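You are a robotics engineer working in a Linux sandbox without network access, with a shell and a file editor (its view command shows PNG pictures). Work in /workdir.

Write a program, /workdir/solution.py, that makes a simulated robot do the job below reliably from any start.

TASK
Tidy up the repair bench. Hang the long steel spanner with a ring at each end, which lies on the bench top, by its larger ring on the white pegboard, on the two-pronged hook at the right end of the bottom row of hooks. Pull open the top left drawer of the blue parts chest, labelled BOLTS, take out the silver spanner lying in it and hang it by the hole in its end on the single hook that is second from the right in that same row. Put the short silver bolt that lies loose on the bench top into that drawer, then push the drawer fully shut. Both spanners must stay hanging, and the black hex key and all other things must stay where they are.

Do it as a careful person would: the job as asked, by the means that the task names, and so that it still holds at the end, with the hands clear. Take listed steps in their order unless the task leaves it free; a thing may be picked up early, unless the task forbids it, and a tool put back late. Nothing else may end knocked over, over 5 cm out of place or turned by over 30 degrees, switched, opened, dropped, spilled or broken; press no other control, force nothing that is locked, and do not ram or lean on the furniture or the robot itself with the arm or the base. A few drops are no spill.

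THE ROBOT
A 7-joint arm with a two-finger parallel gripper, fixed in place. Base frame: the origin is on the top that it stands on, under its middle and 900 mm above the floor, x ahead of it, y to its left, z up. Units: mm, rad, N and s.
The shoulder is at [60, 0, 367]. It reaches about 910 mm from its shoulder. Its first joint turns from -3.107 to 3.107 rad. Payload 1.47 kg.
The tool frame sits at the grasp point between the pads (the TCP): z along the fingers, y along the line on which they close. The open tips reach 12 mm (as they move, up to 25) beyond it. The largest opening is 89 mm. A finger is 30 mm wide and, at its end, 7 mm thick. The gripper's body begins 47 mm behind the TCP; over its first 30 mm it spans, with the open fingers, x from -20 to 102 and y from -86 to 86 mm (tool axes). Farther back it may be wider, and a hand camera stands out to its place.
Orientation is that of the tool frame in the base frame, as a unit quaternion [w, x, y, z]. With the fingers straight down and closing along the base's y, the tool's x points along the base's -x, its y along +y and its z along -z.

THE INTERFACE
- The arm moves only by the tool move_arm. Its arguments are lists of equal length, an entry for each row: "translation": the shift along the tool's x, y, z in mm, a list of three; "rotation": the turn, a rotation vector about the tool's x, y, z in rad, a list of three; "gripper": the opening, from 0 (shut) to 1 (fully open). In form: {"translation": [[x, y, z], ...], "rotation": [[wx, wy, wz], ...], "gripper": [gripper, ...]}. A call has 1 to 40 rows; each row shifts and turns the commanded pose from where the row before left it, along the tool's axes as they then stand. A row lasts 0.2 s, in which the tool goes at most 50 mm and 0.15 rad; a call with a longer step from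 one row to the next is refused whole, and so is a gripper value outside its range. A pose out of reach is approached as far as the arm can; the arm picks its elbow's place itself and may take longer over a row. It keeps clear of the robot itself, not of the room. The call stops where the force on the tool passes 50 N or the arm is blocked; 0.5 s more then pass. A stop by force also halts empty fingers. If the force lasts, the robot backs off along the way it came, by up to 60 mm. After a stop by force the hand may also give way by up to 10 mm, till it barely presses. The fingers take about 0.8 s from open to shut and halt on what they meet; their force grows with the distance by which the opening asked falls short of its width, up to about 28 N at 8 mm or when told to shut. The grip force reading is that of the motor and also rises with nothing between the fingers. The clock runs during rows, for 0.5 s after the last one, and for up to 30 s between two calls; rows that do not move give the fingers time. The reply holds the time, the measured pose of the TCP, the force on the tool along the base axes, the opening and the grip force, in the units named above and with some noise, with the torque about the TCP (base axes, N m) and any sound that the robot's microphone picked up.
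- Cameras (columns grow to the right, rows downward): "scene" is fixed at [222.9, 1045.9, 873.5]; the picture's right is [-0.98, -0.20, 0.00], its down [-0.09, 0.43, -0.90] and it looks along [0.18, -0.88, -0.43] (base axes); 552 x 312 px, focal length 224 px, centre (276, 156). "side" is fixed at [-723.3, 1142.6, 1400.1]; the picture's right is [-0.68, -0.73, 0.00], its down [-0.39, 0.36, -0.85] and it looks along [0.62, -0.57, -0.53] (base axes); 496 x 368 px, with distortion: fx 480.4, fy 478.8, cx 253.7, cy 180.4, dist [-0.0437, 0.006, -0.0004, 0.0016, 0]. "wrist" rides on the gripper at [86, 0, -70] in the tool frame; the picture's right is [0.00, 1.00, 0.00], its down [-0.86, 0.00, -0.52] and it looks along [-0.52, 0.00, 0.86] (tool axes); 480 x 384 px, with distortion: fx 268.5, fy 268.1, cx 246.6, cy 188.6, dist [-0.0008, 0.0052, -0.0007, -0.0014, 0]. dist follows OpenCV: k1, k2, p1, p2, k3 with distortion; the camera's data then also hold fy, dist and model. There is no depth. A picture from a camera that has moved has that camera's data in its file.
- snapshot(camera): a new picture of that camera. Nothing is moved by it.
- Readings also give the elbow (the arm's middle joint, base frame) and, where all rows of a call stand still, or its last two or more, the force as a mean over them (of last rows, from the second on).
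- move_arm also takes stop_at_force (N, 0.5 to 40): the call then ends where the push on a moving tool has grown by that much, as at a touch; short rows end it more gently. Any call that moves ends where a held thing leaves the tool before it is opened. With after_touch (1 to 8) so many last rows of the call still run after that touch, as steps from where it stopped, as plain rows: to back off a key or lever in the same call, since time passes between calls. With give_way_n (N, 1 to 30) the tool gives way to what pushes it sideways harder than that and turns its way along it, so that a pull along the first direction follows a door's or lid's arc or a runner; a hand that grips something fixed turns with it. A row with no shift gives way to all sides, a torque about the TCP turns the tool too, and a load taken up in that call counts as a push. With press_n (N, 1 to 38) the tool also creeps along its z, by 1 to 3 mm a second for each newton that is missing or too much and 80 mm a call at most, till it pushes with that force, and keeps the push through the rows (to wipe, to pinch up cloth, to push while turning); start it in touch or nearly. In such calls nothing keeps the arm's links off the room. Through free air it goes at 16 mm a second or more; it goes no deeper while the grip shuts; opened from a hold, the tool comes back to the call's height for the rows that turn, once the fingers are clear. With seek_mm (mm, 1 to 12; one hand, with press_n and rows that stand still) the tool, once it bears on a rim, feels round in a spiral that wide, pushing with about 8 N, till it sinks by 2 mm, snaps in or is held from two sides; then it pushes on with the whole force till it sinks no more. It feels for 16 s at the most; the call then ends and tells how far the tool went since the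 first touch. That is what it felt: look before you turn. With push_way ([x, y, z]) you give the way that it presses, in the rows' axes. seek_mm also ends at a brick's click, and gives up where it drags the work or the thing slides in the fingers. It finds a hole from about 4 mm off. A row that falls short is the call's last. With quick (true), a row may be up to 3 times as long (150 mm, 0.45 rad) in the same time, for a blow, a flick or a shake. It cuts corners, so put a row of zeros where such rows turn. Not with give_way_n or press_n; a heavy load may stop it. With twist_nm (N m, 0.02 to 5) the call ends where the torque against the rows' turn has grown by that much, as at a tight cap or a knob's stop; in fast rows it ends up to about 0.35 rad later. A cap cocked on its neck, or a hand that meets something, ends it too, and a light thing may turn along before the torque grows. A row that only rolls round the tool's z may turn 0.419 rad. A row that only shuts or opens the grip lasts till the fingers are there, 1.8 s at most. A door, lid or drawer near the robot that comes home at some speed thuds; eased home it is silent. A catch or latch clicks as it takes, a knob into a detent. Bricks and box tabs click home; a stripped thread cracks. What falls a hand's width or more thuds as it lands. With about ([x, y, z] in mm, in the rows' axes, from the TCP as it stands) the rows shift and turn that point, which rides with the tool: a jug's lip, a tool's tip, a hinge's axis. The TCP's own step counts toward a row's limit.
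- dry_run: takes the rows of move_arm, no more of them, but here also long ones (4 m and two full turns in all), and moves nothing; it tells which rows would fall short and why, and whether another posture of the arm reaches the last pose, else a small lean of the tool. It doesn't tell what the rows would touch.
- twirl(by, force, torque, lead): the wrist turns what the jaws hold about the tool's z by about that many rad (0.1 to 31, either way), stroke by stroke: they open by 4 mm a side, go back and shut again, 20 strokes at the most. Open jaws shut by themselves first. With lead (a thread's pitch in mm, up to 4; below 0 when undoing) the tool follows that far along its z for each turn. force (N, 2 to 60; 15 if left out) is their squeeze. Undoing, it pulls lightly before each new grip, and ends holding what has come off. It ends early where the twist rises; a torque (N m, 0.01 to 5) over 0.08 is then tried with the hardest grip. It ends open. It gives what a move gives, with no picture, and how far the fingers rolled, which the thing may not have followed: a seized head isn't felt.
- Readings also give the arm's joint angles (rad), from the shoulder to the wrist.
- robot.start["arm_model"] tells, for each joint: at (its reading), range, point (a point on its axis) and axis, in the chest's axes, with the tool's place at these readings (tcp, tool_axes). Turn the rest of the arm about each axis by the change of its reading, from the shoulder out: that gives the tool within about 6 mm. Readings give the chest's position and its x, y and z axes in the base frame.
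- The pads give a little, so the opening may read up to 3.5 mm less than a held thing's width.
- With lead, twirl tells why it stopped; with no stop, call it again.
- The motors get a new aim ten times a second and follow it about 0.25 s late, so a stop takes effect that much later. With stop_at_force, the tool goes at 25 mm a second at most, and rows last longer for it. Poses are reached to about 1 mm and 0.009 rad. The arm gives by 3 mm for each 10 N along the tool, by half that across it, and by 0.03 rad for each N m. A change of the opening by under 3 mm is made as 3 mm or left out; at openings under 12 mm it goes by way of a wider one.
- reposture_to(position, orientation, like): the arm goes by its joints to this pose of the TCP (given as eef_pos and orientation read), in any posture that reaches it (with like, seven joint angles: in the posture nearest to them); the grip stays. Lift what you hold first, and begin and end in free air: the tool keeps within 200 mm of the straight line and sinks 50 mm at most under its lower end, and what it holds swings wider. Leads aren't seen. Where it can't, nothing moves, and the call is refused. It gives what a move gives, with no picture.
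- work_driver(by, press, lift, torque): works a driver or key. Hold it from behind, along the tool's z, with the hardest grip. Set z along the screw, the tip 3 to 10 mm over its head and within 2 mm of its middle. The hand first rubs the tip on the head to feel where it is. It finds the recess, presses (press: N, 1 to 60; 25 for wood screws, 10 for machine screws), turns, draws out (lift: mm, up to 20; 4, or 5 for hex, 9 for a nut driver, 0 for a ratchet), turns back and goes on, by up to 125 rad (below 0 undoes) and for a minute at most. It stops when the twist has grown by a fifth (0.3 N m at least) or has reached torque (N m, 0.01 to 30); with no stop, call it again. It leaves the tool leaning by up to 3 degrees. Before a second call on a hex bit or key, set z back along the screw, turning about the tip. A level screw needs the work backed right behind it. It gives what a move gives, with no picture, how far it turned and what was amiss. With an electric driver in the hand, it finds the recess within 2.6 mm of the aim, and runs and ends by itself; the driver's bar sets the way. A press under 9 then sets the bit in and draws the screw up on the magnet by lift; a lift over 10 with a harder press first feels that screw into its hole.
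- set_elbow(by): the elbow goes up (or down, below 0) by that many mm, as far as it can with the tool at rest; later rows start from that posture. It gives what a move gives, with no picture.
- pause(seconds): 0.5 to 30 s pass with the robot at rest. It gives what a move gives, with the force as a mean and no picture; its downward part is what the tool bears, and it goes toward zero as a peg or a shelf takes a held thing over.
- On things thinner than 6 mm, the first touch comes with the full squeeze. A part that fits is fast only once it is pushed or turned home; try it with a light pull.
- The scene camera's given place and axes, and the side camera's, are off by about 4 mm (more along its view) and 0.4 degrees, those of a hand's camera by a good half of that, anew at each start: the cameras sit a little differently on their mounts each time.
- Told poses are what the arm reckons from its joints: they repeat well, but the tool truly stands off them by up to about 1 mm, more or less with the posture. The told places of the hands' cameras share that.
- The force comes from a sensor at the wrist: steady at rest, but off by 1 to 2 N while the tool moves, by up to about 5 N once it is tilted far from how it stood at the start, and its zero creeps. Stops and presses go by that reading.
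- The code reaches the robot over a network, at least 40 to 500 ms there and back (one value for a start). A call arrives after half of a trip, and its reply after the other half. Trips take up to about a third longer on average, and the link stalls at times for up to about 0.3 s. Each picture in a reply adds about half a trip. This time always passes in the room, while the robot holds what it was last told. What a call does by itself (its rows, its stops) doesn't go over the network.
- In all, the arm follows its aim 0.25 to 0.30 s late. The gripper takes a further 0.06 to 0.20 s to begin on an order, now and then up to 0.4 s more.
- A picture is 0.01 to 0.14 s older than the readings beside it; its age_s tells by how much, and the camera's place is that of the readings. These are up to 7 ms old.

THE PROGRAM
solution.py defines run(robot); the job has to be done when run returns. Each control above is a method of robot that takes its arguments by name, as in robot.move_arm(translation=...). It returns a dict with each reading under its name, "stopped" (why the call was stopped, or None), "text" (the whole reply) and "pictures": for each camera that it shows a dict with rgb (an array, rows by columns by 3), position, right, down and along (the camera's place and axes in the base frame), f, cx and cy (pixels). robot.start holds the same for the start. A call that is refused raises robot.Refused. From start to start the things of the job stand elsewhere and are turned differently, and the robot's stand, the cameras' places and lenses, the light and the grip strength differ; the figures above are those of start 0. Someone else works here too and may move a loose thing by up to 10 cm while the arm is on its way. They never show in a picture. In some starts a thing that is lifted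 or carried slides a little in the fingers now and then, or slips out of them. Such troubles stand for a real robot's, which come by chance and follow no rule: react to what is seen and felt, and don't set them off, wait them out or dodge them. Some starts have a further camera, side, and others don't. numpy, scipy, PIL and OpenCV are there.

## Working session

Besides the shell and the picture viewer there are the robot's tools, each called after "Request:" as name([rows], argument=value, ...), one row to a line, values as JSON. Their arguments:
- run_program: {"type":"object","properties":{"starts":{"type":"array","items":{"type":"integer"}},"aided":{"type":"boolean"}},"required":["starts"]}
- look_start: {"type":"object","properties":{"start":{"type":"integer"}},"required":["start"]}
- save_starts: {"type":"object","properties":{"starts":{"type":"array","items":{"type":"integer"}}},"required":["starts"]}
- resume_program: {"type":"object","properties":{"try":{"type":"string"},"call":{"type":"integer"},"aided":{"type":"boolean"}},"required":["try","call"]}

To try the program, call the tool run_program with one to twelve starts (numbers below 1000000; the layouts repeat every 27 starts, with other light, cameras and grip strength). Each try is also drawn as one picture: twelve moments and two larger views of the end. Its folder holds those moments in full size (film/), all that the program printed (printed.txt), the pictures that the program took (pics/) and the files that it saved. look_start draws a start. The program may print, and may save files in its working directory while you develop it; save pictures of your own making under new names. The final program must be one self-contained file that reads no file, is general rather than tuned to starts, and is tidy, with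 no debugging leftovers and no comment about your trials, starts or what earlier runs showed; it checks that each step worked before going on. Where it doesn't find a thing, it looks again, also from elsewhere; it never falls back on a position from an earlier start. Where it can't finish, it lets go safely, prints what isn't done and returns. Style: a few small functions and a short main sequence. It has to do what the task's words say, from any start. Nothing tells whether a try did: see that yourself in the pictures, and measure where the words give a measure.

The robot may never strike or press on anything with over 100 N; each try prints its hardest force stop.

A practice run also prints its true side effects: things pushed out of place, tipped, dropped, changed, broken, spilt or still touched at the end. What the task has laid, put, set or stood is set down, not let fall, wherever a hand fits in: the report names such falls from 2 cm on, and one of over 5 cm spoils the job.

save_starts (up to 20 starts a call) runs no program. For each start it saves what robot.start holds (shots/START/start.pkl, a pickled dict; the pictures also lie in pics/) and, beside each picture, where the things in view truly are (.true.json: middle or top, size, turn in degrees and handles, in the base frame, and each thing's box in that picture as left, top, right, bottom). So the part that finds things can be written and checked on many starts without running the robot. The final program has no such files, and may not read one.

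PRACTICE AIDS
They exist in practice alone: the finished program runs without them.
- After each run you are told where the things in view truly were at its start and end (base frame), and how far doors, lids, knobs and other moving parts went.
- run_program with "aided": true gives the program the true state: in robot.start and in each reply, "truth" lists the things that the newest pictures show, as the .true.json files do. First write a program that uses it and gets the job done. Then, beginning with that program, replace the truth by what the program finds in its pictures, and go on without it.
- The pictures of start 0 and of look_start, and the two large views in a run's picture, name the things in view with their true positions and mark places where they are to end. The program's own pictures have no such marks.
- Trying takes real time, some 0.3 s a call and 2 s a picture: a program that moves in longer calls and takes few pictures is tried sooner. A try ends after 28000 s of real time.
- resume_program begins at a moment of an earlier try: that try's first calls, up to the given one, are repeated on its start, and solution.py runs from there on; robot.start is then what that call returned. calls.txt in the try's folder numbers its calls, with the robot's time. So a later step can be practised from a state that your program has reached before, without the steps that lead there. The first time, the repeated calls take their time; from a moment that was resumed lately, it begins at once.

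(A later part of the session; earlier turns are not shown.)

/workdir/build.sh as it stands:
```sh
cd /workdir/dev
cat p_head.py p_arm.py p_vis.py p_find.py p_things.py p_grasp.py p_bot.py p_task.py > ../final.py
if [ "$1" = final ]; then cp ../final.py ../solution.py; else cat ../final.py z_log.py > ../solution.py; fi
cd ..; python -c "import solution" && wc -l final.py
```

```bash
cd /workdir; cat dev/p_grasp.py dev/p_bot.py dev/z_log.py
```

```text
# ---------------------------------------------------------------- grasps

# A way to straddle a thing, close on its `width` and go `onward`. A stroke closes only so far, on its way to an `end`.
Grip = collections.namedtuple("Grip", "merit tool opening width end onward", defaults=(None, None, ()))

# A thing that is out of reach is dragged toward an open place. The hand's roll and lean for that, in degrees.
OPEN_BENCH, OPEN_CHEST_TOP = np.array([-30, -220, 0]), np.array([110, 45, CHEST[2]])
DRAG_SLANTS = (0, 20), (0, 35), (90, 35), (-90, 35), (180, 35), (180, 50)
COMPASS = np.array([heading(yaw) for yaw in np.radians(range(0, 360, 45))])

# A spanner that lies flat can only be nipped with the finger tips. To be held firmly, it is laid with its ring so far
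# out over an edge, and taken again so far from its ring.
OVERHANG, DEEP_HOLD = 61, 38

# A point on an edge, the way out over it, the height at which a spanner is brought, and the hand's way to free air.
Edge = collections.namedtuple("Edge", "point outward height away")
CHEST_EDGE = Edge((0, 25, CHEST[2]), -RIGHT, 10, (-130, -100, 60))
BENCH_EDGES = [Edge((x, BENCH[0][1] - 4, 0), -IN, height, (0, 140, 60))
               for x in range(-210, 211, 15) for height in (35, 140)]


def tip_depth(opening):
    """How far the finger tips reach beyond the TCP: they swing out as they close."""
    return np.sqrt(55 ** 2 - (opening / 2 - 9) ** 2) - 30


@functools.cache
def hand_points(opening):
    """Points along the outer edges of the fingers, their links, the gripper's body and the camera."""
    y, tip, swing = opening / 2, tip_depth(opening), np.arcsin((opening / 2 - 9) / 55) + 0.463
    knuckle = 35 + 55.5 * np.sin(swing), 55.5 * np.cos(swing) - 91
    lines = [[(15, y, tip), (15, y + 7, tip), (15, y + 7, tip - 36), (15, y, tip - 60)],
             [(7, y + 14, tip - 10), (7, y + 16, tip - 41), (7, y + 34, tip - 59),
              (7, *knuckle), (7, 50, knuckle[1] - 24)]]
    lines += [np.multiply(line, (-1, 1, 1)) for line in lines]
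    lines += [[(-20, 0, -47), (-20, 43, -47), (-14, 50, -50), (20, 50, -50), (27, 43, -47), (27, 0, -47)],
              [(-20, 45, -47), (-27, 45, -110)], [(27, 45, -47), (32, 45, -110)],
              [(-30, 20, -83), (-56, 20, -83), (-56, 20, -120)],
              [(40, 6, -120), (74, 14, -78), (97, 14, -63), (110, 14, -84)]]
    side = np.concatenate([polyline(line, 6)[:, 0] for line in lines] + [[line[-1] for line in lines]])
    return np.r_[side, side * [1, -1, 1]]


def pinch(point, yaw, lean, opening):
    """The tool pose that has the finger tips just over the ground on both sides of a point on it.

    The tool's x points to `yaw`, and the hand leans by `lean` toward its camera.
    """
    way, slope = heading(yaw), np.tan(abs(lean))
    tool = frame(point + UP, -UP * np.cos(lean) - way * np.sin(lean), way)
    corner = np.copysign(15, lean), 0, tip_depth(opening)
    ahead = np.copysign(min(30, 5 / (slope + 1e-9)) - 5 * slope, lean) / 2
    return moved(tool, way * ahead - tool[:3, :3] @ corner)


def backed(tool, distance):
    return moved(tool, -distance * tool[:3, 2])


def gaps(poses, points, boxes):
    """For each pose, how far the points that ride with it keep from the boxes."""
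    poses = np.float32(poses)
    points = np.float32(points) @ poses[:, :3, :3].transpose(0, 2, 1) + poses[:, None, :3, 3]
    return box_distance(points, np.float32(boxes)).min(1)


def path_gap(poses, points, boxes):
    return gaps([p for a, b in zip(poses, poses[1:]) for p in between(a, b, 7, 0.07)], points, boxes).min()


def roomy(grips, boxes, least, count):
    """The best of the grips that leave the hand room to come in along its axis."""
    kept = []
    for grip in sorted(grips, key=lambda grip: -grip.merit):
        if len(kept) >= count and grip.merit + 10 < kept[count - 1].merit:
            break
        if gaps([grip.tool], hand_points(grip.opening), boxes)[0] > least:
            gap = path_gap([backed(grip.tool, 100), grip.tool], hand_points(grip.opening), boxes)
            if gap > least:
                kept = sorted(kept + [grip._replace(merit=grip.merit + min(gap, 10))], key=lambda grip: -grip.merit)
    return kept[:count]


def pinches(thing, pose, spares, leans):
    ways = itertools.product(thing.holds, (0, np.pi), spares, np.radians(leans))
    return [Grip(merit + 0.2 * spare - 20 * abs(lean),
                 pinch(thing.under(pose, along), yaw_of(pose) + turn + flip, lean, width + spare), width + spare, width)
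            for (along, turn, width, merit), flip, spare, lean in ways]


def drags(thing, pose, shift):
    """Strokes that press on a thing with the lowest edge of the shut finger tips, and draw it along."""
    options = []
    for along, way, (roll, lean) in itertools.product((0, -0.4, 0.4), COMPASS, np.radians(DRAG_SLANTS)):
        top = place(pose, thing.middle + (along * thing.reach, 0, 2))
        tool = frame(top, -UP * np.cos(lean) - way * np.sin(lean), way) @ frame((0, 0, 0), UP, heading(roll))
        tool = moved(tool, -tool[:3, :3] @ (heading(-roll) * (15, 7, 0) + tip_depth(0) * UP))
        options.append(Grip(5 * way @ unit(shift) - 15 * abs(along) - 5 * lean - 80, tool, 0, 0, moved(tool, shift)))
    return options


def way_into_open(thing, pose, cluttered, boxes):
    """The shift that brings a thing nearer to the open middle of the top it lies on, and not onto anything else."""
    ground = frame(thing.under(pose, -thing.middle[0]), UP, pose[:3, 0])
    goal = (OPEN_CHEST_TOP if on_chest(pose) else OPEN_BENCH) - ground[:3, 3]
    along, across = np.arange(-1, 1, 0.03) * thing.reach, np.arange(-20, 21, 3)

    def cost(shift):
        path = [moved(pose, shift / 4), moved(pose, shift)]
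        crossed = sum(cluttered(moved(ground, shift * share), along, across) for share in (0.4, 0.7, 1, 1.2))
        return np.linalg.norm(goal - shift) + 300 * crossed + 5 * max(0, 10 - path_gap(path, thing.loops[0], boxes))

    return min([*35 * COMPASS, *70 * COMPASS], key=cost)


def open_grips(thing, pose, cluttered, origin, boxes):
    """Grips on a thing that lies in the open and, for want of those, drags; all clear of what is beside it."""
    def clear(grips):
        for grip in grips:
            ground = place(grip.tool, (0, 0, tip_depth(grip.opening))) * (1, 1, 0) + thing.under(pose, 0) * UP
            beside = cluttered(frame(ground, UP, grip.tool[:3, 0]), np.arange(-18, 19, 2),
                               np.outer((1, -1), np.arange(-6, 12) + grip.opening / 2))
            gap = path_gap(origin @ [backed(grip.tool, 100), grip.tool], hand_points(grip.opening), STAND)
            if gap > 2 and box_distance(ground - 10 * UP, ROOM) < -7:
                yield grip._replace(merit=grip.merit - 200 * beside - max(0, 25 - gap) / 2)

    grips = [grip for lean in range(-36, 37, 12)
             for grip in roomy(clear(pinches(thing, pose, (20, 10), [lean])), boxes, 3, 6)]
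    return grips + roomy(clear(drags(thing, pose, way_into_open(thing, pose, cluttered, boxes))), boxes, 3, 40)


def twists(thing, pose):
    """Strokes that straddle a spanner slantwise and close part way, which turns it onto the drawer's diagonal."""
    yaw, options = yaw_of(pose), []
    for opening, lean in itertools.product((40, 52, 64, 76, 88), np.radians(range(-40, 41, 4))):
        slope, angles = np.tan(abs(lean)) + 1e-9, np.radians(np.arange(75))
        passage = opening * np.cos(angles) - min(30, 8 / slope + 8 * slope) * np.sin(angles)
        skew = angles[passage > thing.width + 9].max()
        for turn, flip, offset in itertools.product((skew, -skew), (0, np.pi), (14, 20, 26)):
            ring, way = heading(yaw + turn), yaw + turn + flip
            spare = np.arcsin(abs(ring[1])) - 0.82
            narrow = round((thing.width + 30 * np.sin(spare)) / np.cos(spare) + 3.5)
            offset = -offset * np.sign(ring[1])
            if spare > 0 and narrow < opening:
                first = pinch(thing.under(pose, -thing.middle[0] - offset), way, lean, opening)
                last = pinch(DRAWER_MOUTH + (offset * ring[0], 4, 0), way, 0, narrow)
                merit = -6 * abs(lean) - 0.2 * abs(abs(offset) - 20)
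                options.append(Grip(merit - 30, first, opening, narrow, last))
    return options


def drawer_grips(thing, pose):
    """Grips on a spanner in the drawer and, for want of those, strokes that move it to a better place."""
    strokes, depth = twists(thing, pose), place(pose, thing.middle)[1] - DRAWER_MOUTH[1]
    if depth > 10:
        strokes += drags(thing, pose, -depth * IN)
    return (roomy(pinches(thing, pose, [13], range(-24, 25, 4)), DRAWER_WALLS, 4.5, 16)
            + (roomy(strokes, DRAWER_WALLS, 4.5, 6) or roomy(strokes, DRAWER_WALLS, 2, 6)))


def sweep(first, stroke):
    """The poses of a stroke, which keep the finger tips level while the fingers close. Shut ones press down."""
    poses = between(first, stroke.end, apart(first, stroke.end) / 24, 0.03)
    tips = [place(pose, hand_points(round(opening)))[:, 2].min()
            for pose, opening in zip([first] + poses, np.linspace(stroke.opening, stroke.width, len(poses) + 1))]
    return [moved(pose, UP * (tips[0] - tip + (0.5 if stroke.width else -4))) for pose, tip in zip(poses, tips[1:])]


def way_out_of_drawer(thing, held, tool):
    """Tool poses that lift the held thing and turn it across the drawer, under the opening."""
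    yaw = yaw_of(tool @ held)
    across = np.pi * np.round(yaw / np.pi)
    body, paths = place(held, thing.loops[0]), []
    for slant, lift, share in itertools.product((0.2, 0.35), (8, 20, 32), (0, 0.15, 0.35)):
        way = heading(across + np.clip(yaw - across, -slant, slant))
        last = frame(DRAWER_MOUTH + 50 * UP - thing.middle[0] * way, UP, way) @ np.linalg.inv(held)
        lifted = moved(tool, lift * UP + share * (last - tool)[:3, 3] * [1, 1, 0])
        paths.append([tool, lifted, last, moved(last, 45 * UP)])
    return max(paths, key=lambda path: min(path_gap(path, hand_points(thing.width), DRAWER_WALLS) - 3,
                                           path_gap(path, body, DRAWER_WALLS)))[:-1]


def hovering(thing, pose, edge):
    """Poses that take a spanner low over a top till it is just over the edge. It is turned where it cannot fall off."""
    last = frame(edge.point + OVERHANG * edge.outward + (thing.rest + 7) * UP, UP, edge.outward)
    inside = moved(last, -85 * edge.outward)
    turned = moved(inside, (edge.height - 7) * UP)
    lifted = moved(pose, UP * (turned - pose)[2, 3])
    return [lifted, moved(lifted, place(turned, thing.middle) - place(lifted, thing.middle)), turned, inside, last]


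def free_edge(thing, pose, cluttered, origin):
    """The place on the bench's edge to which a spanner is best brought."""
    def cost(edge):
        path, body = hovering(thing, pose, edge), thing.loops[0]
        gap = min(path_gap(path, body, ON_BENCH), path_gap(origin @ path, body, STAND))
        beside = cluttered(moved(np.eye(4), edge.point), np.arange(-36, 37, 3), np.arange(15, 220, 3))
        return abs(edge.point[0] - OPEN_BENCH[0]) + edge.height + 4000 * beside + 20 * max(0, 25 - gap)

    return min(BENCH_EDGES, key=cost)


def way_to_edge(thing, held, tool, edge):
    """The tool poses that take the held spanner to the edge, and then two that take the hand to free air."""
    path = way_out_of_drawer(thing, held, tool) if in_drawer(tool @ held) else [tool]
    path = path[1:] + list(hovering(thing, path[-1] @ held, edge) @ np.linalg.inv(held))
    return path + [backed(path[-1], 35), moved(backed(path[-1], 35), edge.away)]


def deep_grip(pose, edge, lean):
    """Tool poses that bring the middle of the pads from free air to a spanner's end that stands out over the edge."""
    way = pose[:3, 0]
    tool = backed(frame(place(pose, (-DEEP_HOLD, 0, 0)), -UP * np.cos(lean) - way * np.sin(lean), way), 7)
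    above = moved(backed(tool, 35), 20 * UP - 15 * edge.outward)
    return [moved(above, edge.away), above, backed(tool, 35), tool]


# ---------------------------------------------------------------- the robot

class Bot:
    """The robot, moved in the frame of the chest, with what it knows of the drawer and of the thing in its hand."""

    def __init__(self, robot):
        self.robot, self.arm, self.origin = robot, Arm(robot.start), np.eye(4)
        self.drawer, self.way_out = 0, []
        self.thing = self.taken = self.held = None  # what the hand holds, and its pose in the hand at first and now
        self.read(robot.start)
        self.asked, fingers = self.opening, finger_outline(self.opening)
        view = View(robot.start["pictures"]["wrist"], self.tool)
        self.lens = -refine([view], lambda *_: fingers, np.eye(4), (8, 6, 8, 0, 0, 0.01))[0][:3, 3]

    @property
    def pose(self):
        return np.linalg.inv(self.origin) @ self.tool

    @property
    def boxes(self):
        return ROOM + [OPEN_DRAWER] * bool(self.drawer > 10)

    def read(self, reply):
        """Take in a reply, and tell whether its call ran to the end."""
        self.tool = np.eye(4)
        self.tool[:3] = np.c_[Rotation.from_quat(np.roll(reply["orientation"], -1)).as_matrix(), reply["eef_pos"]]
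        self.joints, self.opening = np.array(reply["joint angles"]), reply["opening"]
        if self.thing and self.opening < 4:
            lost, self.thing = self.thing, None
            raise Failed(f"the {lost.name} slipped out of the fingers")
        return not reply.get("stopped")

    def picture(self):
        """A picture of the hand's camera, whose place is corrected by where the fingers show in it."""
        picture = dict(self.robot.snapshot(camera="wrist")["pictures"]["wrist"])
        picture["position"] = picture["position"] + self.tool[:3, :3] @ self.lens
        return picture

    def view(self):
        return View(self.picture(), self.origin)

    def grip(self, opening):
        self.asked = opening
        self.read(self.robot.move_arm(translation=[[0, 0, 0]], rotation=[[0, 0, 0]], gripper=[min(opening / 89, 1)]))

    def release(self, opening):
        self.thing = None
        self.grip(opening)

    def move(self, *poses, step=45, force=None, opening=None):
        """Go through the poses in rows of `step` mm, but only up to a touch of `force`. Tell whether none came."""
        path = [self.pose]
        for pose in poses:
            path += between(path[-1], pose, step, min(0.14, step / 50))
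        rows = [np.linalg.inv(a) @ b for a, b in zip(path, path[1:] + path[-1:])]
        openings = np.interp(np.arange(len(rows)), (-1, len(rows) - 2), (self.asked, opening or self.asked))
        self.asked = openings[-1]
        for k in range(0, len(rows), 40):
            part = np.array(rows[k:k + 40])
            if not self.read(self.robot.move_arm(translation=part[:, :3, 3].tolist(),
                                                 rotation=Rotation.from_matrix(part[:, :3, :3]).as_rotvec().tolist(),
                                                 gripper=np.minimum(openings[k:k + 40] / 89, 1).tolist(),
                                                 **({"stop_at_force": force} if force else {}))):
                return False
        return True

    def go(self, *poses, **how):
        """A move that has to arrive."""
        if not self.move(*poses, **how) or apart(self.pose, poses[-1]) > 6:
            raise Failed("the hand did not get where it should")

    def touch(self, pose, way, force):
        """Feel along `way` for something that is expected at the pose, and tell how far beyond it that was."""
        if self.move(moved(pose, -7 * way), step=15, force=8) and self.move(moved(pose, 9 * way), step=1, force=force):
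            raise Failed("the hand felt nothing where it should")
        return (self.pose - pose)[:3, 3] @ way

    def back_out(self, gently=True):
        """Return to free air, from wherever on the way out the hand is."""
        if self.way_out:
            nearest = np.argmin([apart(pose, self.pose) for pose in self.way_out])
            self.go(*self.way_out[nearest:], step=25, force=15 if gently else None)
        self.way_out = []

    def travel(self, options, merits=0, boxes=None):
        """Go to the first pose of one option, in a posture that reaches its other poses too, and return its number.

        `boxes` are what the arm has to keep clear of at those poses, if that is not all that stands there now.
        """
        self.back_out()
        room, hand, merits = (np.linalg.inv(self.origin), self.boxes), HAND_BALLS, np.zeros(len(options)) + merits
        ahead, options = (room[0], boxes or self.boxes), [self.origin @ np.array(poses) for poses in options]
        if self.thing:
            along = np.outer(np.linspace(0, 2, 5), self.thing.middle)
            hand = np.r_[hand, np.c_[place(self.held, along), np.full(5, 22)]]
        for margin in (35, 30, 24, 16):
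            goals = ((score + merit, number, posture) for number, (poses, merit) in enumerate(zip(options, merits))
                     for score, posture in self.arm.postures(poses, self.joints, ahead, hand))
            goals = sorted(itertools.islice(goals, 30), key=lambda goal: -goal[0])
            if not goals:
                break
            best = (-np.inf, None, None)
            for score, number, posture in goals[:8]:
                path = score > best[0] and self.arm.route(self.joints, posture, room, hand, margin)
                if path:
                    detour = length(path) - length([path[0], path[-1]])
                    best = max(best, (score - 12 * detour, number, path), key=lambda choice: choice[0])
            _, number, path = best
            if path:
                poses = options[number]
                if self.follow(path, poses[0]) and self.arm.prospect(self.joints[None], poses, ahead) > 5:
                    return number
                merits[number] -= 20
        raise Failed("the arm found no way")

    def follow(self, path, last):
        """Take the joints along a path that ends at the tool pose `last`; tell whether they kept to it.

        Plain rows do that where the elbow follows by itself; elsewhere the arm is told its posture.
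        """
        stages = [q for a, b in zip(path, path[1:]) for q in self.arm.stages(a, b)]
        for posture in stages:
            tools, by_itself = self.arm.forward(np.linspace(self.joints, posture, 6)[1:])[0], self.joints[None]
            if posture is stages[-1]:
                tools[-1] = last
            for tool in tools:
                by_itself = self.arm.inverse(tool, by_itself, 5)[0]
            free = None
            if np.abs(by_itself - posture).max() > 0.06 and self.arm.elbow_height(posture[None]) > -30:
                turn = np.roll(Rotation.from_matrix(tools[-1, :3, :3]).as_quat(), 1)
                with contextlib.suppress(self.robot.Refused):
                    free = self.read(self.robot.reposture_to(position=tools[-1, :3, 3].tolist(),
                                                             orientation=turn.tolist(), like=posture.tolist()))
            if free is None:
                free = self.move(*np.linalg.inv(self.origin) @ tools, step=35)
            if not free or apart(self.tool, tools[-1]) > 8 or np.abs(self.joints - posture).max() > 0.3:
                return False
        return True


# ======== development only
import pickle, sys, time
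np.set_printoptions(precision=1, suppress=True, linewidth=200)
_S = {"views": [], "fits": [], "calls": [], "holds": []}
def LOG(*a):
    with open("dbg.txt", "a") as f: print(*a, file=f)
def _who(d=2):
    f = sys._getframe(d); names = []
    while f and len(names) < 3:
        if f.f_code.co_name not in ("w", "<lambda>", "persist", "run", "_run", "<listcomp>", "picture", "view", "fit_thing", "either_way", "_see_hold"): names.append(f.f_code.co_name)
        f = f.f_back
    return "<".join(names[:2])
def _pp(T): return f"{T[:3,3]} yaw {np.degrees(yaw_of(T)):.1f}"
_refine = refine
def refine(views, outline, pose, spread, trials=1500):
    P, s = _refine(views, outline, pose, spread, trials)
    D = np.linalg.inv(pose) @ P
    LOG(f"   FIT#{len(_S['fits'])}", _who(), f"score {s:.2f}", "at", _pp(P), "d", D[:3, 3], np.degrees(Rotation.from_matrix(D[:3, :3]).as_rotvec()))
    _S["fits"].append((_who(), s, [(np.uint8(v.rgb), v.project(place(P, outline(v, pose)))) for v in views[-3:]]))
    return P, s
_cand = candidates
def candidates(view, thing, surface, count):
    c = _cand(view, thing, surface, count)
    LOG("   CAND", thing.name, *[f"| {_pp(p)} {s:.2f}" for p, s in c[:3]])
    return c
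class _R:
    def __init__(s, r): s.r, s.start, s.Refused, s.n, s.bot = r, r.start, r.Refused, 0, None
    def __getattr__(s, name):
        def w(**k):
            try: r = getattr(s.r, name)(**k)
            except s.Refused as e:
                LOG("REFUSED", name, str(e)[:150], np.round(k.get("like", 0), 2).tolist()); raise
            s.n += 1; b = s.bot
            if s.n > 1500: raise RuntimeError("too many calls")
            if name == "snapshot":
                _S["views"].append((s.n, _who(), b.origin, b.tool, b.lens, r))
                for t in r.get("truth", []):
                    if t["name"] in ("19 mm ring spanner", "spanner", "axle bolt"):
                        LOG("     truth", t["name"], place(np.linalg.inv(b.origin), t["centre"]), round(t["yaw"] - np.degrees(yaw_of(b.origin))), t.get("tilt"))
                return r
            _S['calls'].append((s.n, name, _who(), k, {a: v for a, v in r.items() if a not in ('pictures', 'truth')}, b.origin, b.drawer, b.thing and b.thing.name, b.held))
            extra = [f"{a}: {str(v)[:90]}" for a, v in r.items() if "reach" in a or "sound" in a or "heard" in a]
            q = np.round(r["joint angles"], 1).tolist()
            LOG(s.n, f"{r['time_s']:.0f}s", _who(), len(k["translation"]) if name == "move_arm" else "R", place(np.linalg.inv(b.origin), r["eef_pos"]),
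                "F", b.origin[:3, :3].T @ r["contact_force"], "op", r["opening"], r["finger_force"], q if name != "move_arm" else "", (r["stopped"] or "")[:75], *extra)
            return r
        return w
_see_hold = see_hold
def see_hold(bot):
    v = _see_hold(bot); r = _S["views"][-1][5]
    t = [t for t in r.get("truth", []) if t["name"] == {"ring spanner": "19 mm ring spanner", "silver spanner": "spanner"}[bot.thing.name]]
    mid = place(bot.tool @ bot.held, bot.thing.middle)
    LOG("   HOLD ring in tool", bot.held[:3, 3], "pitch %.1f" % np.degrees(np.arcsin(bot.held[2, 0])), *[f"true-believed (tool) {bot.tool[:3, :3].T @ (x['centre'] - mid)}" for x in t])
    return v
_touch = Bot.touch
def _t(self, pose, way, force):
    r = _touch(self, pose, way, force); LOG("   TOUCH", _who(), "%.1f" % r); return r
Bot.touch = _t
_init = Bot.__init__
def _i(self, robot):
    robot.bot = self; _init(self, robot)
Bot.__init__ = _i
_print = print
def print(*a, **k):
    _print(*a, **k)
    if "file" not in k: LOG("PRINT", *a)
_run = run
def run(robot):
    r = _R(robot); _S['start'] = robot.start
    try: _run(r)
    finally:
        pickle.dump(_S, open("log.pkl", "wb")); LOG("cpu", time.process_time())
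```

```bash
cd /workdir; for s in 119 122 124; do echo == $s; cat runs/028_start$s/printed.txt | uniq -c; ls runs/028_start$s; wc -l runs/028_start$s/calls.txt; done; head -30 runs/028_start124/calls.txt | cut -c1-200
```

```text
== 119
      5 Trouble: the bolt does not lie as it seemed to
      3 Trouble: the arm found no way
      1 Trouble: the bolt could not be taken
      1 The bench is tidy.
calls.txt
film
film.png
pics
printed.txt
solution.py
251 runs/028_start119/calls.txt
== 122
      1 Trouble: the fingers missed the bolt
      1 The bench is tidy.
calls.txt
film
film.png
pics
printed.txt
solution.py
188 runs/028_start122/calls.txt
== 124
      1 Trouble: the ring spanner does not show where it was
      3 Trouble: the ring spanner slipped out of the fingers
      1 Trouble: the bolt slipped out of the fingers
      8 Trouble: the arm found no way
      1 Trouble: the bolt could not be taken
      7 Trouble: the arm found no way
      1 The bench is tidy.
calls.txt
film
film.png
pics
printed.txt
solution.py
478 runs/028_start124/calls.txt
1 6.1 s move_arm
2 8.6 s reposture_to
3 10.9 s reposture_to
4 11.2 s snapshot
5 17.8 s move_arm
6 18.1 s snapshot
7 31.9 s reposture_to
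8 32.2 s snapshot
9 35.0 s move_arm
10 40.0 s move_arm
11 40.2 s snapshot
12 45.6 s move_arm
13 49.4 s move_arm
14 51.0 s move_arm
15 51.2 s snapshot
16 64.4 s reposture_to
17 66.1 s reposture_to
18 66.5 s snapshot
19 69.0 s move_arm
20 73.8 s move_arm
21 74.1 s snapshot
22 76.7 s move_arm
23 79.5 s move_arm
24 80.7 s move_arm
25 82.1 s move_arm
26 83.6 s move_arm
27 88.3 s move_arm
28 90.3 s move_arm
29 90.6 s snapshot
30 104.6 s reposture_to
```

```bash
cd /workdir; ls runs/028_start124/pics | head -8; ls runs/028_start124/pics | wc -l; ls runs/028_start124/film; cat runs/028_start124/pics/$(ls runs/028_start124/pics | grep json | sed -n 20p); sed -n 255,478p runs/028_start124/calls.txt | awk '{printf "%s:%s:%s ", $1, $2, substr($4,1,4)}'
```

```text
000_scene.json
000_scene.png
000_side.json
000_side.png
000_wrist.json
000_wrist.png
005_wrist.json
005_wrist.png
222
00_0s.png
01_46s.png
02_80s.png
03_139s.png
04_210s.png
05_296s.png
06_370s.png
07_519s.png
08_717s.png
09_930s.png
10_1033s.png
11_1170s.png
{"position": [464.3, 42.7, 379.3], "right": [0.7007, 0.7135, 0.0012], "down": [0.6996, -0.6872, 0.1957], "along": [0.1405, -0.1363, -0.9807], "f": 268.5, "cx": 246.6, "cy": 188.6, "fy": 268.1, "dist": [-0.0008, 0.0052, -0.0007, -0.0014, 0], "model": "radial", "age_s": 0.027}255:687.1:move 256:687.4:snap 257:690.7:move 258:692.7:move 259:694.4:repo 260:696.1:repo 261:696.3:snap 262:699.8:repo 263:701.8:repo 264:702.0:snap 265:705.6:repo 266:707.6:move 267:707.9:snap 268:711.3:move 269:712.9:repo 270:714.5:repo 271:716.1:repo 272:717.4:move 273:717.6:snap 274:719.3:move 275:724.3:move 276:725.9:move 277:731.3:move 278:734.9:move 279:736.3:move 280:741.3:move 281:743.1:move 282:743.4:snap 283:746.1:repo 284:748.2:move 285:748.4:snap 286:751.9:move 287:752.2:snap 288:755.5:repo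 289:757.3:repo 290:759.0:repo 291:760.8:repo 292:761.0:snap 293:764.5:repo 294:766.6:repo 295:766.9:snap 296:771.0:repo 297:773.2:move 298:773.4:snap 299:778.0:move 300:778.2:snap 301:782.5:move 302:782.7:snap 303:786.2:move 304:786.4:snap 305:789.8:repo 306:791.6:repo 307:793.4:repo 308:795.2:repo 309:795.4:snap 310:799.9:move 311:801.9:repo 312:802.1:snap 313:806.1:repo 314:808.3:move 315:808.5:snap 316:813.1:move 317:813.3:snap 318:816.8:repo 319:818.6:repo 320:820.4:repo 321:822.2:repo 322:822.5:snap 323:827.0:move 324:830.0:move 325:830.2:snap 326:834.0:repo 327:836.0:repo 328:837.2:move 329:837.4:snap 330:839.2:move 331:844.2:move 332:845.8:move 333:851.3:move 334:855.4:move 335:856.8:move 336:861.8:move 337:863.6:move 338:863.8:snap 339:869.3:move 340:871.4:move 341:871.6:snap 342:875.9:move 343:877.9:move 344:878.1:snap 345:882.4:repo 346:884.4:move 347:884.6:snap 348:888.9:move 349:890.9:move 350:892.9:move 351:894.9:move 352:895.2:snap 353:900.3:repo 354:902.1:repo 355:902.3:snap 356:906.6:move 357:908.5:repo 358:908.8:snap 359:913.5:repo 360:915.5:move 361:915.7:snap 362:919.9:move 363:921.9:move 364:923.6:repo 365:925.3:repo 366:925.5:snap 367:930.3:repo 368:932.2:repo 369:932.5:snap 370:936.6:repo 371:938.6:repo 372:938.8:snap 373:943.4:repo 374:945.5:move 375:945.7:snap 376:949.5:move 377:951.1:repo 378:952.8:repo 379:954.5:repo 380:954.8:snap 381:959.0:repo 382:960.8:repo 383:961.0:snap 384:964.9:repo 385:967.0:move 386:967.2:snap 387:971.0:repo 388:972.8:repo 389:974.0:repo 390:974.2:snap 391:978.1:move 392:980.1:move 393:982.1:move 394:983.9:repo 395:984.1:snap 396:988.8:repo 397:990.8:repo 398:991.0:snap 399:995.3:repo 400:996.9:repo 401:997.1:snap 402:1001.7:repo 403:1003.7:move 404:1004.0:snap 405:1008.2:move 406:1010.1:move 407:1011.8:repo 408:1013.5:repo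 409:1013.8:snap 410:1018.6:repo 411:1020.5:repo 412:1020.7:snap 413:1024.8:repo 414:1026.5:repo 415:1026.7:snap 416:1031.3:repo 417:1033.3:move 418:1033.5:snap 419:1037.6:move 420:1039.3:repo 421:1040.9:repo 422:1042.6:repo 423:1042.8:snap 424:1046.9:repo 425:1048.7:repo 426:1048.9:snap 427:1052.4:repo 428:1054.3:repo 429:1054.7:snap 430:1059.2:repo 431:1061.2:move 432:1061.5:snap 433:1065.4:move 434:1067.4:move 435:1069.1:repo 436:1070.8:repo 437:1071.0:snap 438:1075.8:repo 439:1077.5:repo 440:1077.8:snap 441:1081.6:repo 442:1083.7:repo 443:1084.0:snap 444:1088.3:repo 445:1089.8:repo 446:1090.0:snap 447:1094.2:move 448:1095.9:repo 449:1097.5:repo 450:1099.3:repo 451:1099.5:snap 452:1103.6:repo 453:1105.3:repo 454:1106.9:repo 455:1110.2:move 456:1112.5:move 457:1116.2:move 458:1119.7:move 459:1120.0:snap 460:1124.7:move 461:1124.9:snap 462:1128.4:move 463:1128.7:snap 464:1132.2:move 465:1135.3:move 466:1138.3:move 467:1141.3:move 468:1142.6:move 469:1142.8:snap 470:1145.3:move 471:1150.3:move 472:1151.9:move 473:1157.3:move 474:1161.3:move 475:1162.7:move 476:1167.7:move 477:1169.3:move 478:1169.6:snap 
```

View /workdir/runs/028_start124/film.png

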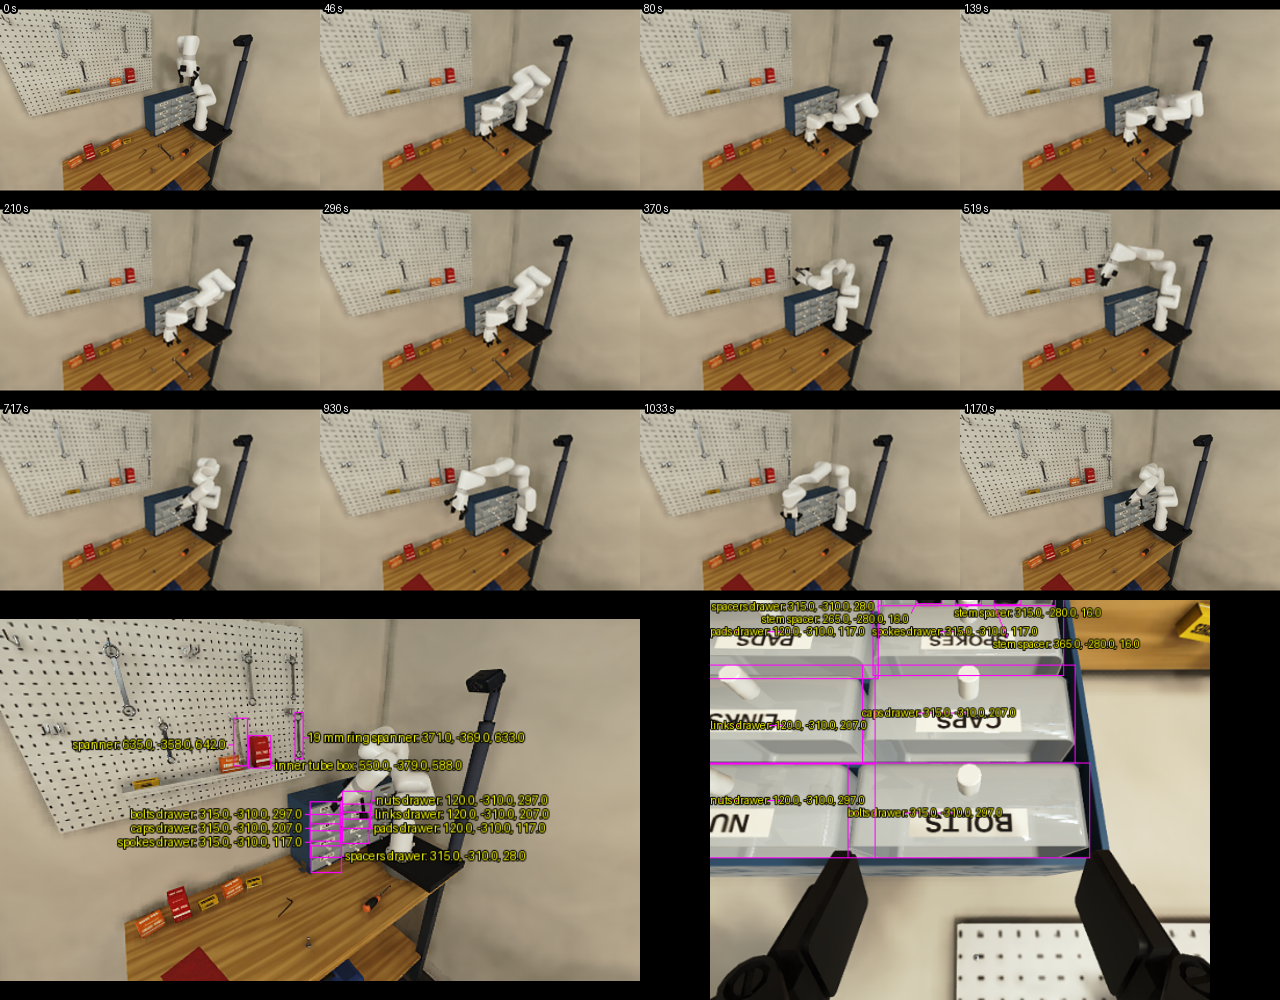

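```bash
cd /workdir; sh build.sh; wc -l solution.py
```

```text
1380 final.py
1454 solution.py
```

Request:
run_program(starts=[119,122,124], aided=true)

```text
start 119: the program ran to its end; ended at 899 s after 333 calls; force stops 0; side effects: none; picture: runs/029_start119/film.png
truly, at the start (base frame, mm): 19 mm ring spanner middle [79.0, -300.0, 3.0], turned -90.0 degrees; bottom right pegboard hook top [421.0, -368.0, 723.0], turned -90.0 degrees; bolts drawer middle [360.0, -435.0, 297.0], slid to 0.0 (shut 0.0, open 120.0); bottom third pegboard hook top [428.0, -114.0, 723.0], turned -90.0 degrees; axle bolt middle [6.0, -216.0, 9.0], turned 71.0 degrees; brake pads box middle [429.0, -80.0, 558.0], turned -90.0 degrees; 10 mm ring spanner middle [428.0, 114.0, 662.0], turned -90.0 degrees; patches box middle [429.0, 200.0, 541.0], turned -90.0 degrees; inner tube box middle [429.0, -200.0, 588.0], turned -90.0 degrees; 17 mm ring spanner middle [421.0, 190.0, 842.0], turned -90.0 degrees; 15 mm ring spanner middle [428.0, -191.0, 848.0], turned -90.0 degrees
truly, at the end (base frame, mm): 19 mm ring spanner middle [418.0, -357.0, 634.0], turned 87.0 degrees; bottom right pegboard hook top [421.0, -368.0, 723.0], turned -90.0 degrees; bolts drawer middle [360.0, -435.0, 297.0], slid to 0.0 (shut 0.0, open 120.0); spanner middle [407.0, -115.0, 642.0], turned -166.0 degrees; bottom third pegboard hook top [428.0, -114.0, 723.0], turned -90.0 degrees; axle bolt middle [355.0, -435.0, 289.0], turned 30.0 degrees; caps drawer middle [360.0, -435.0, 207.0], slid to 0.0 (shut 0.0, open 120.0); nuts drawer middle [360.0, -630.0, 297.0], slid to 0.0 (shut 0.0, open 120.0); links drawer middle [360.0, -630.0, 207.0], slid to 0.0 (shut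 0.0, open 120.0); spokes drawer middle [360.0, -435.0, 117.0], slid to 0.0 (shut 0.0, open 120.0); pads drawer middle [360.0, -630.0, 117.0], slid to 0.0 (shut 0.0, open 120.0); stem spacer middle [330.0, -435.0, 16.0], turned 18.0 degrees; spacers drawer middle [360.0, -435.0, 28.0], slid to 0.0 (shut 0.0, open 120.0); stem spacer middle [330.0, -485.0, 16.0], turned 15.0 degrees; stem spacer middle [330.0, -385.0, 16.0], turned -15.0 degrees; inner tube box middle [429.0, -200.0, 588.0], turned -90.0 degrees
truly, parts that move: bolts drawer slides from 0 (shut) to 120 (open) mm: 0 at the start, 0 to 120 on the way, 0 at the end; caps drawer slides from 0 (shut) to 120 (open) mm: 0 at the start, 0 to 0 on the way, 0 at the end; spokes drawer slides from 0 (shut) to 120 (open) mm: 0 at the start, 0 to 0 on the way, 0 at the end; nuts drawer slides from 0 (shut) to 120 (open) mm: 0 at the start, 0 to 0 on the way, 0 at the end; spacers drawer slides from 0 (shut) to 120 (open) mm: 0 at the start, 0 to 0 on the way, 0 at the end; links drawer slides from 0 (shut) to 120 (open) mm: 0 at the start, 0 to 0 on the way, 0 at the end; pads drawer slides from 0 (shut) to 120 (open) mm: 0 at the start, 0 to 0 on the way, 0 at the end; bearings drawer slides from 0 (shut) to 120 (open) mm: 0 at the start, 0 to 0 on the way, 0 at the end
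Trouble: the bolt does not lie as it seemed to
Trouble: the bolt does not lie as it seemed to
Trouble: the bolt does not lie as it seemed to
Trouble: the bolt does not lie as it seemed to
Trouble: the arm found no way
Trouble: the arm found no way
Trouble: the arm found no way
Trouble: the arm found no way
Trouble: the bolt could not be taken
Trouble: the bolt does not lie as it seemed to
Trouble: the bolt does not lie as it seemed to
Trouble: the bolt does not lie as it seemed to
Trouble: the bolt does not lie as it seemed to
Trouble: the bolt does not lie as it seemed to
Trouble: the arm found no way
Trouble: the arm found no way
Trouble: the arm found no way
Trouble: the bolt could not be taken
Trouble: the bolt does not lie as it seemed to
Trouble: the bolt does not lie as it seemed to
Trouble: the bolt does not lie as it seemed to
Trouble: the bolt does not lie as it seemed to
Trouble: the bolt does not lie as it seemed to
Trouble: the arm found no way
Trouble: the arm found no way
Trouble: the arm found no way
Trouble: the bolt could not be taken
The bench is tidy.

start 122: the program ran to its end; ended at 497 s after 169 calls; force stops 0; side effects: none; picture: runs/029_start122/film.png
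truly, at the start (base frame, mm): 19 mm ring spanner middle [268.0, -156.0, 3.0], turned -45.0 degrees; bottom right pegboard hook top [558.0, 37.0, 723.0], turned -45.0 degrees; bolts drawer middle [562.0, -53.0, 297.0], slid to 0.0 (shut 0.0, open 120.0); bottom third pegboard hook top [383.0, 222.0, 723.0], turned -45.0 degrees; axle bolt middle [345.0, 28.0, 9.0], turned 131.0 degrees; inner tube box middle [445.0, 162.0, 588.0], turned -45.0 degrees; brake pads box middle [360.0, 247.0, 558.0], turned -45.0 degrees; 15 mm ring spanner middle [437.0, 168.0, 848.0], turned -45.0 degrees; 13 mm ring spanner middle [563.0, 42.0, 854.0], turned -45.0 degrees; 10 mm ring spanner middle [222.0, 383.0, 662.0], turned -45.0 degrees
truly, at the end (base frame, mm): 19 mm ring spanner middle [550.0, 44.0, 634.0], turned 135.0 degrees; bottom right pegboard hook top [558.0, 37.0, 723.0], turned -45.0 degrees; bolts drawer middle [562.0, -53.0, 297.0], slid to 0.0 (shut 0.0, open 120.0); spanner middle [369.0, 207.0, 642.0], turned -122.0 degrees; bottom third pegboard hook top [383.0, 222.0, 723.0], turned -45.0 degrees; axle bolt middle [558.0, -56.0, 289.0], turned -165.0 degrees; caps drawer middle [562.0, -53.0, 207.0], slid to 0.0 (shut 0.0, open 120.0); nuts drawer middle [700.0, -191.0, 297.0], slid to 0.0 (shut 0.0, open 120.0); links drawer middle [700.0, -191.0, 207.0], slid to 0.0 (shut 0.0, open 120.0); spokes drawer middle [562.0, -53.0, 117.0], slid to 0.0 (shut 0.0, open 120.0); pads drawer middle [700.0, -191.0, 117.0], slid to 0.0 (shut 0.0, open 120.0); stem spacer middle [541.0, -74.0, 16.0], turned 63.0 degrees; inner tube box middle [445.0, 162.0, 588.0], turned -45.0 degrees; spacers drawer middle [562.0, -53.0, 28.0], slid to 0.0 (shut 0.0, open 120.0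); stem spacer middle [506.0, -39.0, 16.0], turned 30.0 degrees; stem spacer middle [576.0, -110.0, 16.0], turned 60.0 degrees
truly, parts that move: bolts drawer slides from 0 (shut) to 120 (open) mm: 0 at the start, 0 to 120 on the way, 0 at the end; caps drawer slides from 0 (shut) to 120 (open) mm: 0 at the start, 0 to 0 on the way, 0 at the end; spokes drawer slides from 0 (shut) to 120 (open) mm: 0 at the start, 0 to 0 on the way, 0 at the end; nuts drawer slides from 0 (shut) to 120 (open) mm: 0 at the start, 0 to 0 on the way, 0 at the end; spacers drawer slides from 0 (shut) to 120 (open) mm: 0 at the start, 0 to 0 on the way, 0 at the end; links drawer slides from 0 (shut) to 120 (open) mm: 0 at the start, 0 to 0 on the way, 0 at the end; pads drawer slides from 0 (shut) to 120 (open) mm: 0 at the start, 0 to 0 on the way, 0 at the end; bearings drawer slides from 0 (shut) to 120 (open) mm: 0 at the start, 0 to 0 on the way, 0 at the end
The bench is tidy.

start 124: the program ran to its end; ended at 507 s after 187 calls; force stops 0; side effects: none; picture: runs/029_start124/film.png
truly, at the start (base frame, mm): 19 mm ring spanner middle [450.0, -29.0, 3.0], turned 180.0 degrees; bottom right pegboard hook top [382.0, -371.0, 723.0], turned -180.0 degrees; bolts drawer middle [315.0, -310.0, 297.0], slid to 0.0 (shut 0.0, open 120.0); spanner middle [314.0, -285.0, 284.0], turned -180.0 degrees; bottom third pegboard hook top [636.0, -378.0, 723.0], turned -180.0 degrees; axle bolt middle [631.0, 47.0, 9.0], turned -91.0 degrees; bolts drawer top [315.0, -290.0, 278.0], turned -180.0 degrees
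truly, at the end (base frame, mm): 19 mm ring spanner middle [372.0, -368.0, 634.0], turned -2.0 degrees; bottom right pegboard hook top [382.0, -371.0, 723.0], turned -180.0 degrees; bolts drawer middle [315.0, -310.0, 297.0], slid to -0.0 (shut 0.0, open 120.0); spanner middle [634.0, -356.0, 642.0], turned 118.0 degrees; bottom third pegboard hook top [636.0, -378.0, 723.0], turned -180.0 degrees; axle bolt middle [317.0, -276.0, 289.0], turned -91.0 degrees; caps drawer middle [315.0, -310.0, 207.0], slid to 0.0 (shut 0.0, open 120.0); nuts drawer middle [120.0, -310.0, 297.0], slid to 0.0 (shut 0.0, open 120.0); links drawer middle [120.0, -310.0, 207.0], slid to 0.0 (shut 0.0, open 120.0); spokes drawer middle [315.0, -310.0, 117.0], slid to 0.0 (shut 0.0, open 120.0); pads drawer middle [120.0, -310.0, 117.0], slid to 0.0 (shut 0.0, open 120.0); stem spacer middle [315.0, -280.0, 16.0], turned -72.0 degrees; spacers drawer middle [315.0, -310.0, 28.0], slid to 0.0 (shut 0.0, open 120.0); stem spacer middle [365.0, -280.0, 16.0], turned -105.0 degrees; stem spacer middle [265.0, -280.0, 16.0], turned -75.0 degrees; inner tube box middle [550.0, -379.0, 588.0], turned -180.0 degrees
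truly, parts that move: bolts drawer slides from 0 (shut) to 120 (open) mm: 0 at the start, 0 to 120 on the way, -0 at the end; caps drawer slides from 0 (shut) to 120 (open) mm: 0 at the start, 0 to 0 on the way, 0 at the end; spokes drawer slides from 0 (shut) to 120 (open) mm: 0 at the start, 0 to 0 on the way, 0 at the end; spacers drawer slides from 0 (shut) to 120 (open) mm: 0 at the start, 0 to 0 on the way, 0 at the end; pads drawer slides from 0 (shut) to 120 (open) mm: 0 at the start, 0 to 0 on the way, 0 at the end; links drawer slides from 0 (shut) to 120 (open) mm: 0 at the start, 0 to 0 on the way, 0 at the end; bearings drawer slides from 0 (shut) to 120 (open) mm: 0 at the start, 0 to 0 on the way, 0 at the end; nuts drawer slides from 0 (shut) to 120 (open) mm: 0 at the start, 0 to 0 on the way, 0 at the end
Trouble: the ring spanner slipped out of the fingers
The bench is tidy.
```

```bash
cd /workdir; grep -n "PRINT" runs/029_start119/dbg.txt | head -8; n=$(grep -n "PRINT" runs/029_start119/dbg.txt | head -1 | cut -d: -f1); sed -n "$((n-16)),$((n+45))p" runs/029_start119/dbg.txt | cut -c1-210
```

```text
239:PRINT Trouble: the bolt does not lie as it seemed to
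253:PRINT Trouble: the bolt does not lie as it seemed to
268:PRINT Trouble: the bolt does not lie as it seemed to
282:PRINT Trouble: the bolt does not lie as it seemed to
292:PRINT Trouble: the arm found no way
301:PRINT Trouble: the arm found no way
310:PRINT Trouble: the arm found no way
319:PRINT Trouble: the arm found no way
     truth axle bolt [-115.7 -274.4    8.2] 161 0
   FIT#46 hangs<hang score 0.56 at [-217.6  132.1  715.5] yaw 95.5 d [ 1.3  0.8 -2.9] [18.5  1.1 -0.1]
131 388s move<follow 11 [-122.8  -61.6  440.3] F [-0.4 -0.2 -0.4] op 88.8 0.1  
132 390s follow<travel R [-138.  -175.   384.5] F [-0.4  0.  -0.1] op 88.8 0.1 [-2.0, -1.3, 0.1, 2.8, 0.4, 1.6, -1.1] 
     truth 19 mm ring spanner [ 27.2 136.9 633.2] 177 2
     truth axle bolt [-115.7 -274.4    8.2] 161 0
   CAND bolt | [ -98.5 -284.8    9. ] yaw -26.7 1.29 | [-399.   118.2    9. ] yaw -173.3 1.10 | [-326.9  126.     9. ] yaw 0.0 0.81
   FIT#47 <genexpr><search score 0.78 at [ -99.6 -282.4    9. ] yaw -19.5 d [-2.1  1.6  0. ] [0.  0.  7.1]
   FIT#48 <genexpr><search score 0.51 at [-133.1 -268.     9. ] yaw 153.6 d [8.2 0.5 0. ] [0.  0.  0.3]
134 396s follow<travel R [-175.2 -116.6  239.8] F [-0.4  0.1  0.3] op 88.8 0.1 [-1.6, -0.5, 0.1, 2.8, 0.5, 1.4, -0.8] 
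135 398s move<follow 6 [-165.3 -148.9  235.3] F [-0.6  0.2 -0.1] op 88.8 0.1  
136 400s follow<travel R [ -70.4 -293.8  148.1] F [-0.7  0.3 -0.1] op 88.8 0.1 [-1.2, 0.0, -0.6, 2.6, 0.0, 1.0, 0.0] 
     truth 19 mm ring spanner [ 27.2 136.9 633.2] 177 2
     truth axle bolt [-115.7 -274.4    8.2] 161 0
   FIT#49 <genexpr><straddle score 0.44 at [-105.4 -275.7    9. ] yaw -16.0 d [-7.8  4.4  0. ] [0.  0.  3.5]
   FIT#50 <genexpr><straddle score 0.31 at [-136.  -271.2    9. ] yaw 160.5 d [7.8 1.6 0. ] [0. 0. 0.]
PRINT Trouble: the bolt does not lie as it seemed to
138 405s follow<travel R [-181.4 -194.9  243.5] F [-0.5  0.2  0.1] op 88.8 0.0 [-1.8, -0.5, 0.2, 2.8, 0.2, 1.5, -0.4] 
139 407s follow<travel R [-137.9 -174.6  384.1] F [-0.5  0.2 -0.1] op 88.8 0.0 [-1.7, -1.3, 0.0, 2.8, 0.3, 1.5, -0.9] 
     truth 19 mm ring spanner [ 27.2 136.9 633.2] 177 2
     truth axle bolt [-115.7 -274.4    8.2] 161 0
   CAND bolt | [-100.5 -282.8    9. ] yaw -26.7 1.33 | [-399.   118.2    9. ] yaw -173.3 1.09 | [-367.   124.2    9. ] yaw -173.3 0.83
   FIT#51 <genexpr><search score 0.80 at [ -99.6 -281.6    9. ] yaw -18.5 d [0.2 1.5 0. ] [0.  0.  8.2]
   FIT#52 <genexpr><search score 0.51 at [-136.2 -267.7    9. ] yaw 156.5 d [8.4 2.5 0. ] [0.  0.  3.2]
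141 413s move<follow 10 [ -88.3 -282.   276.9] F [-0.4  0.4 -0.2] op 88.8 0.1  
142 415s follow<travel R [ -70.4 -291.2  148.5] F [-0.9  0.5  0. ] op 88.8 0.0 [-2.5, 0.0, 0.7, 2.6, 0.0, 1.0, 0.0] 
     truth 19 mm ring spanner [ 27.2 136.9 633.2] 177 2
     truth axle bolt [-115.7 -274.4    8.2] 161 0
   FIT#53 <genexpr><straddle score 0.44 at [-103.5 -278.9    9. ] yaw -18.0 d [-4.6  1.3  0. ] [0.  0.  0.5]
   FIT#54 <genexpr><straddle score 0.23 at [-132.8 -266.5    9. ] yaw 147.8 d [ 6.  -3.8  0. ] [  0.    0.  -13.7]
PRINT Trouble: the bolt does not lie as it seemed to
144 419s follow<travel R [ -99.2 -226.5  289.9] F [-0.5  0.2 -0.3] op 88.8 0.0 [-2.1, -0.9, 0.7, 2.7, 0.2, 1.3, 0.4] 
145 421s move<follow 6 [-138.5 -125.1  383.8] F [-0.8  0.2 -0.5] op 88.8 0.0  
     truth 19 mm ring spanner [ 27.2 136.9 633.2] 177 2
     truth axle bolt [-115.7 -274.4    8.2] 161 0
   CAND bolt | [-100.5 -282.8    9. ] yaw -26.7 1.37 | [-401.   122.2    9. ] yaw -173.3 1.02 | [-565.    87.8    9. ] yaw 173.3 0.95
   FIT#55 <genexpr><search score 0.83 at [-100.  -281.1    9. ] yaw -20.5 d [-0.3  1.7  0. ] [0.  0.  6.2]
   FIT#56 <genexpr><search score 0.50 at [-133.9 -268.3    9. ] yaw 158.4 d [6.1 2.1 0. ] [0.  0.  5.1]
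147 426s move<follow 6 [ -92.7 -215.   319.3] F [-0.9  0.4 -0.2] op 88.8 0.0  
148 428s follow<travel R [ -74.9 -274.8  238. ] F [-0.4  0.5  0. ] op 88.8 0.0 [-2.4, -0.5, 0.7, 2.6, 0.1, 1.2, 0.3] 
149 430s follow<travel R [ -71.  -292.2  148.7] F [-0.5  0.   0.1] op 88.8 0.0 [-2.5, 0.0, 0.6, 2.6, 0.0, 1.0, 0.1] 
     truth 19 mm ring spanner [ 27.2 136.9 633.2] 177 2
     truth axle bolt [-115.7 -274.4    8.2] 161 0
   FIT#57 <genexpr><straddle score 0.44 at [-106.7 -277.6    9. ] yaw -19.5 d [-7.5  0.9  0. ] [0. 0. 1.]
   FIT#58 <genexpr><straddle score 0.32 at [-137.  -272.6    9. ] yaw 162.8 d [7.4 5.  0. ] [0.  0.  3.3]
PRINT Trouble: the bolt does not lie as it seemed to
151 433s follow<travel R [ -93.9 -256.7  266.4] F [-0.6  0.2 -0.5] op 88.8 0.0 [-2.1, -0.6, 0.5, 2.7, 0.0, 1.2, 0.4] 
152 436s move<follow 11 [-138.  -125.1  384.2] F [-0.9  0.3 -0.2] op 88.8 0.1  
     truth 19 mm ring spanner [ 27.2 136.9 633.2] 177 2
     truth axle bolt [-115.7 -274.4    8.2] 161 0
   CAND bolt | [-100.5 -282.8    9. ] yaw -26.7 1.36 | [-399.   122.2    9. ] yaw -173.3 1.05 | [-563.    87.8    9. ] yaw 173.3 0.99
   FIT#59 <genexpr><search score 0.84 at [ -99.9 -281.     9. ] yaw -19.9 d [-0.3  1.9  0. ] [0.  0.  6.7]
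   FIT#60 <genexpr><search score 0.51 at [-136.4 -267.6    9. ] yaw 159.9 d [8.7 2.5 0. ] [0.  0.  6.6]
154 442s follow<travel R [ -12.7 -262.   408.5] F [-0.8  0.7 -0.2] op 88.8 0.1 [-2.1, -0.7, 0.4, 2.4, 0.0, 1.3, 0.6] 
155 445s follow<travel R [ -39.1 -303.2  135.8] F [-0.9  0.3 -0.2] op 88.8 0.2 [-2.1, 0.3, 0.2, 2.3, -0.0, 1.2, 0.1] 
     truth 19 mm ring spanner [ 27.2 136.9 633.2] 177 2
     truth axle bolt [-115.7 -274.4    8.2] 161 0
   FIT#61 <genexpr><straddle score 0.20 at [-143.6 -265.3    9. ] yaw 161.5 d [7.5 0.4 0. ] [0.  0.  1.6]
   FIT#62 <genexpr><straddle score 0.31 at [-107.5 -277.6    9. ] yaw -18.9 d [0.3 0.5 0. ] [0.  0.  1.2]
PRINT Trouble: the bolt does not lie as it seemed to
157 448s follow<travel R [ -90.8 -254.5  306.7] F [-0.4  0.6 -0.3] op 88.8 0.1 [-2.0, -0.5, 0.2, 2.5, 0.1, 1.4, 0.4] 
158 450s follow<travel R [-138.2 -124.8  385.4] F [-0.8  0.5  0.1] op 88.8 0.1 [-1.6, -1.2, 0.5, 2.7, 0.2, 1.5, 1.0] 
```

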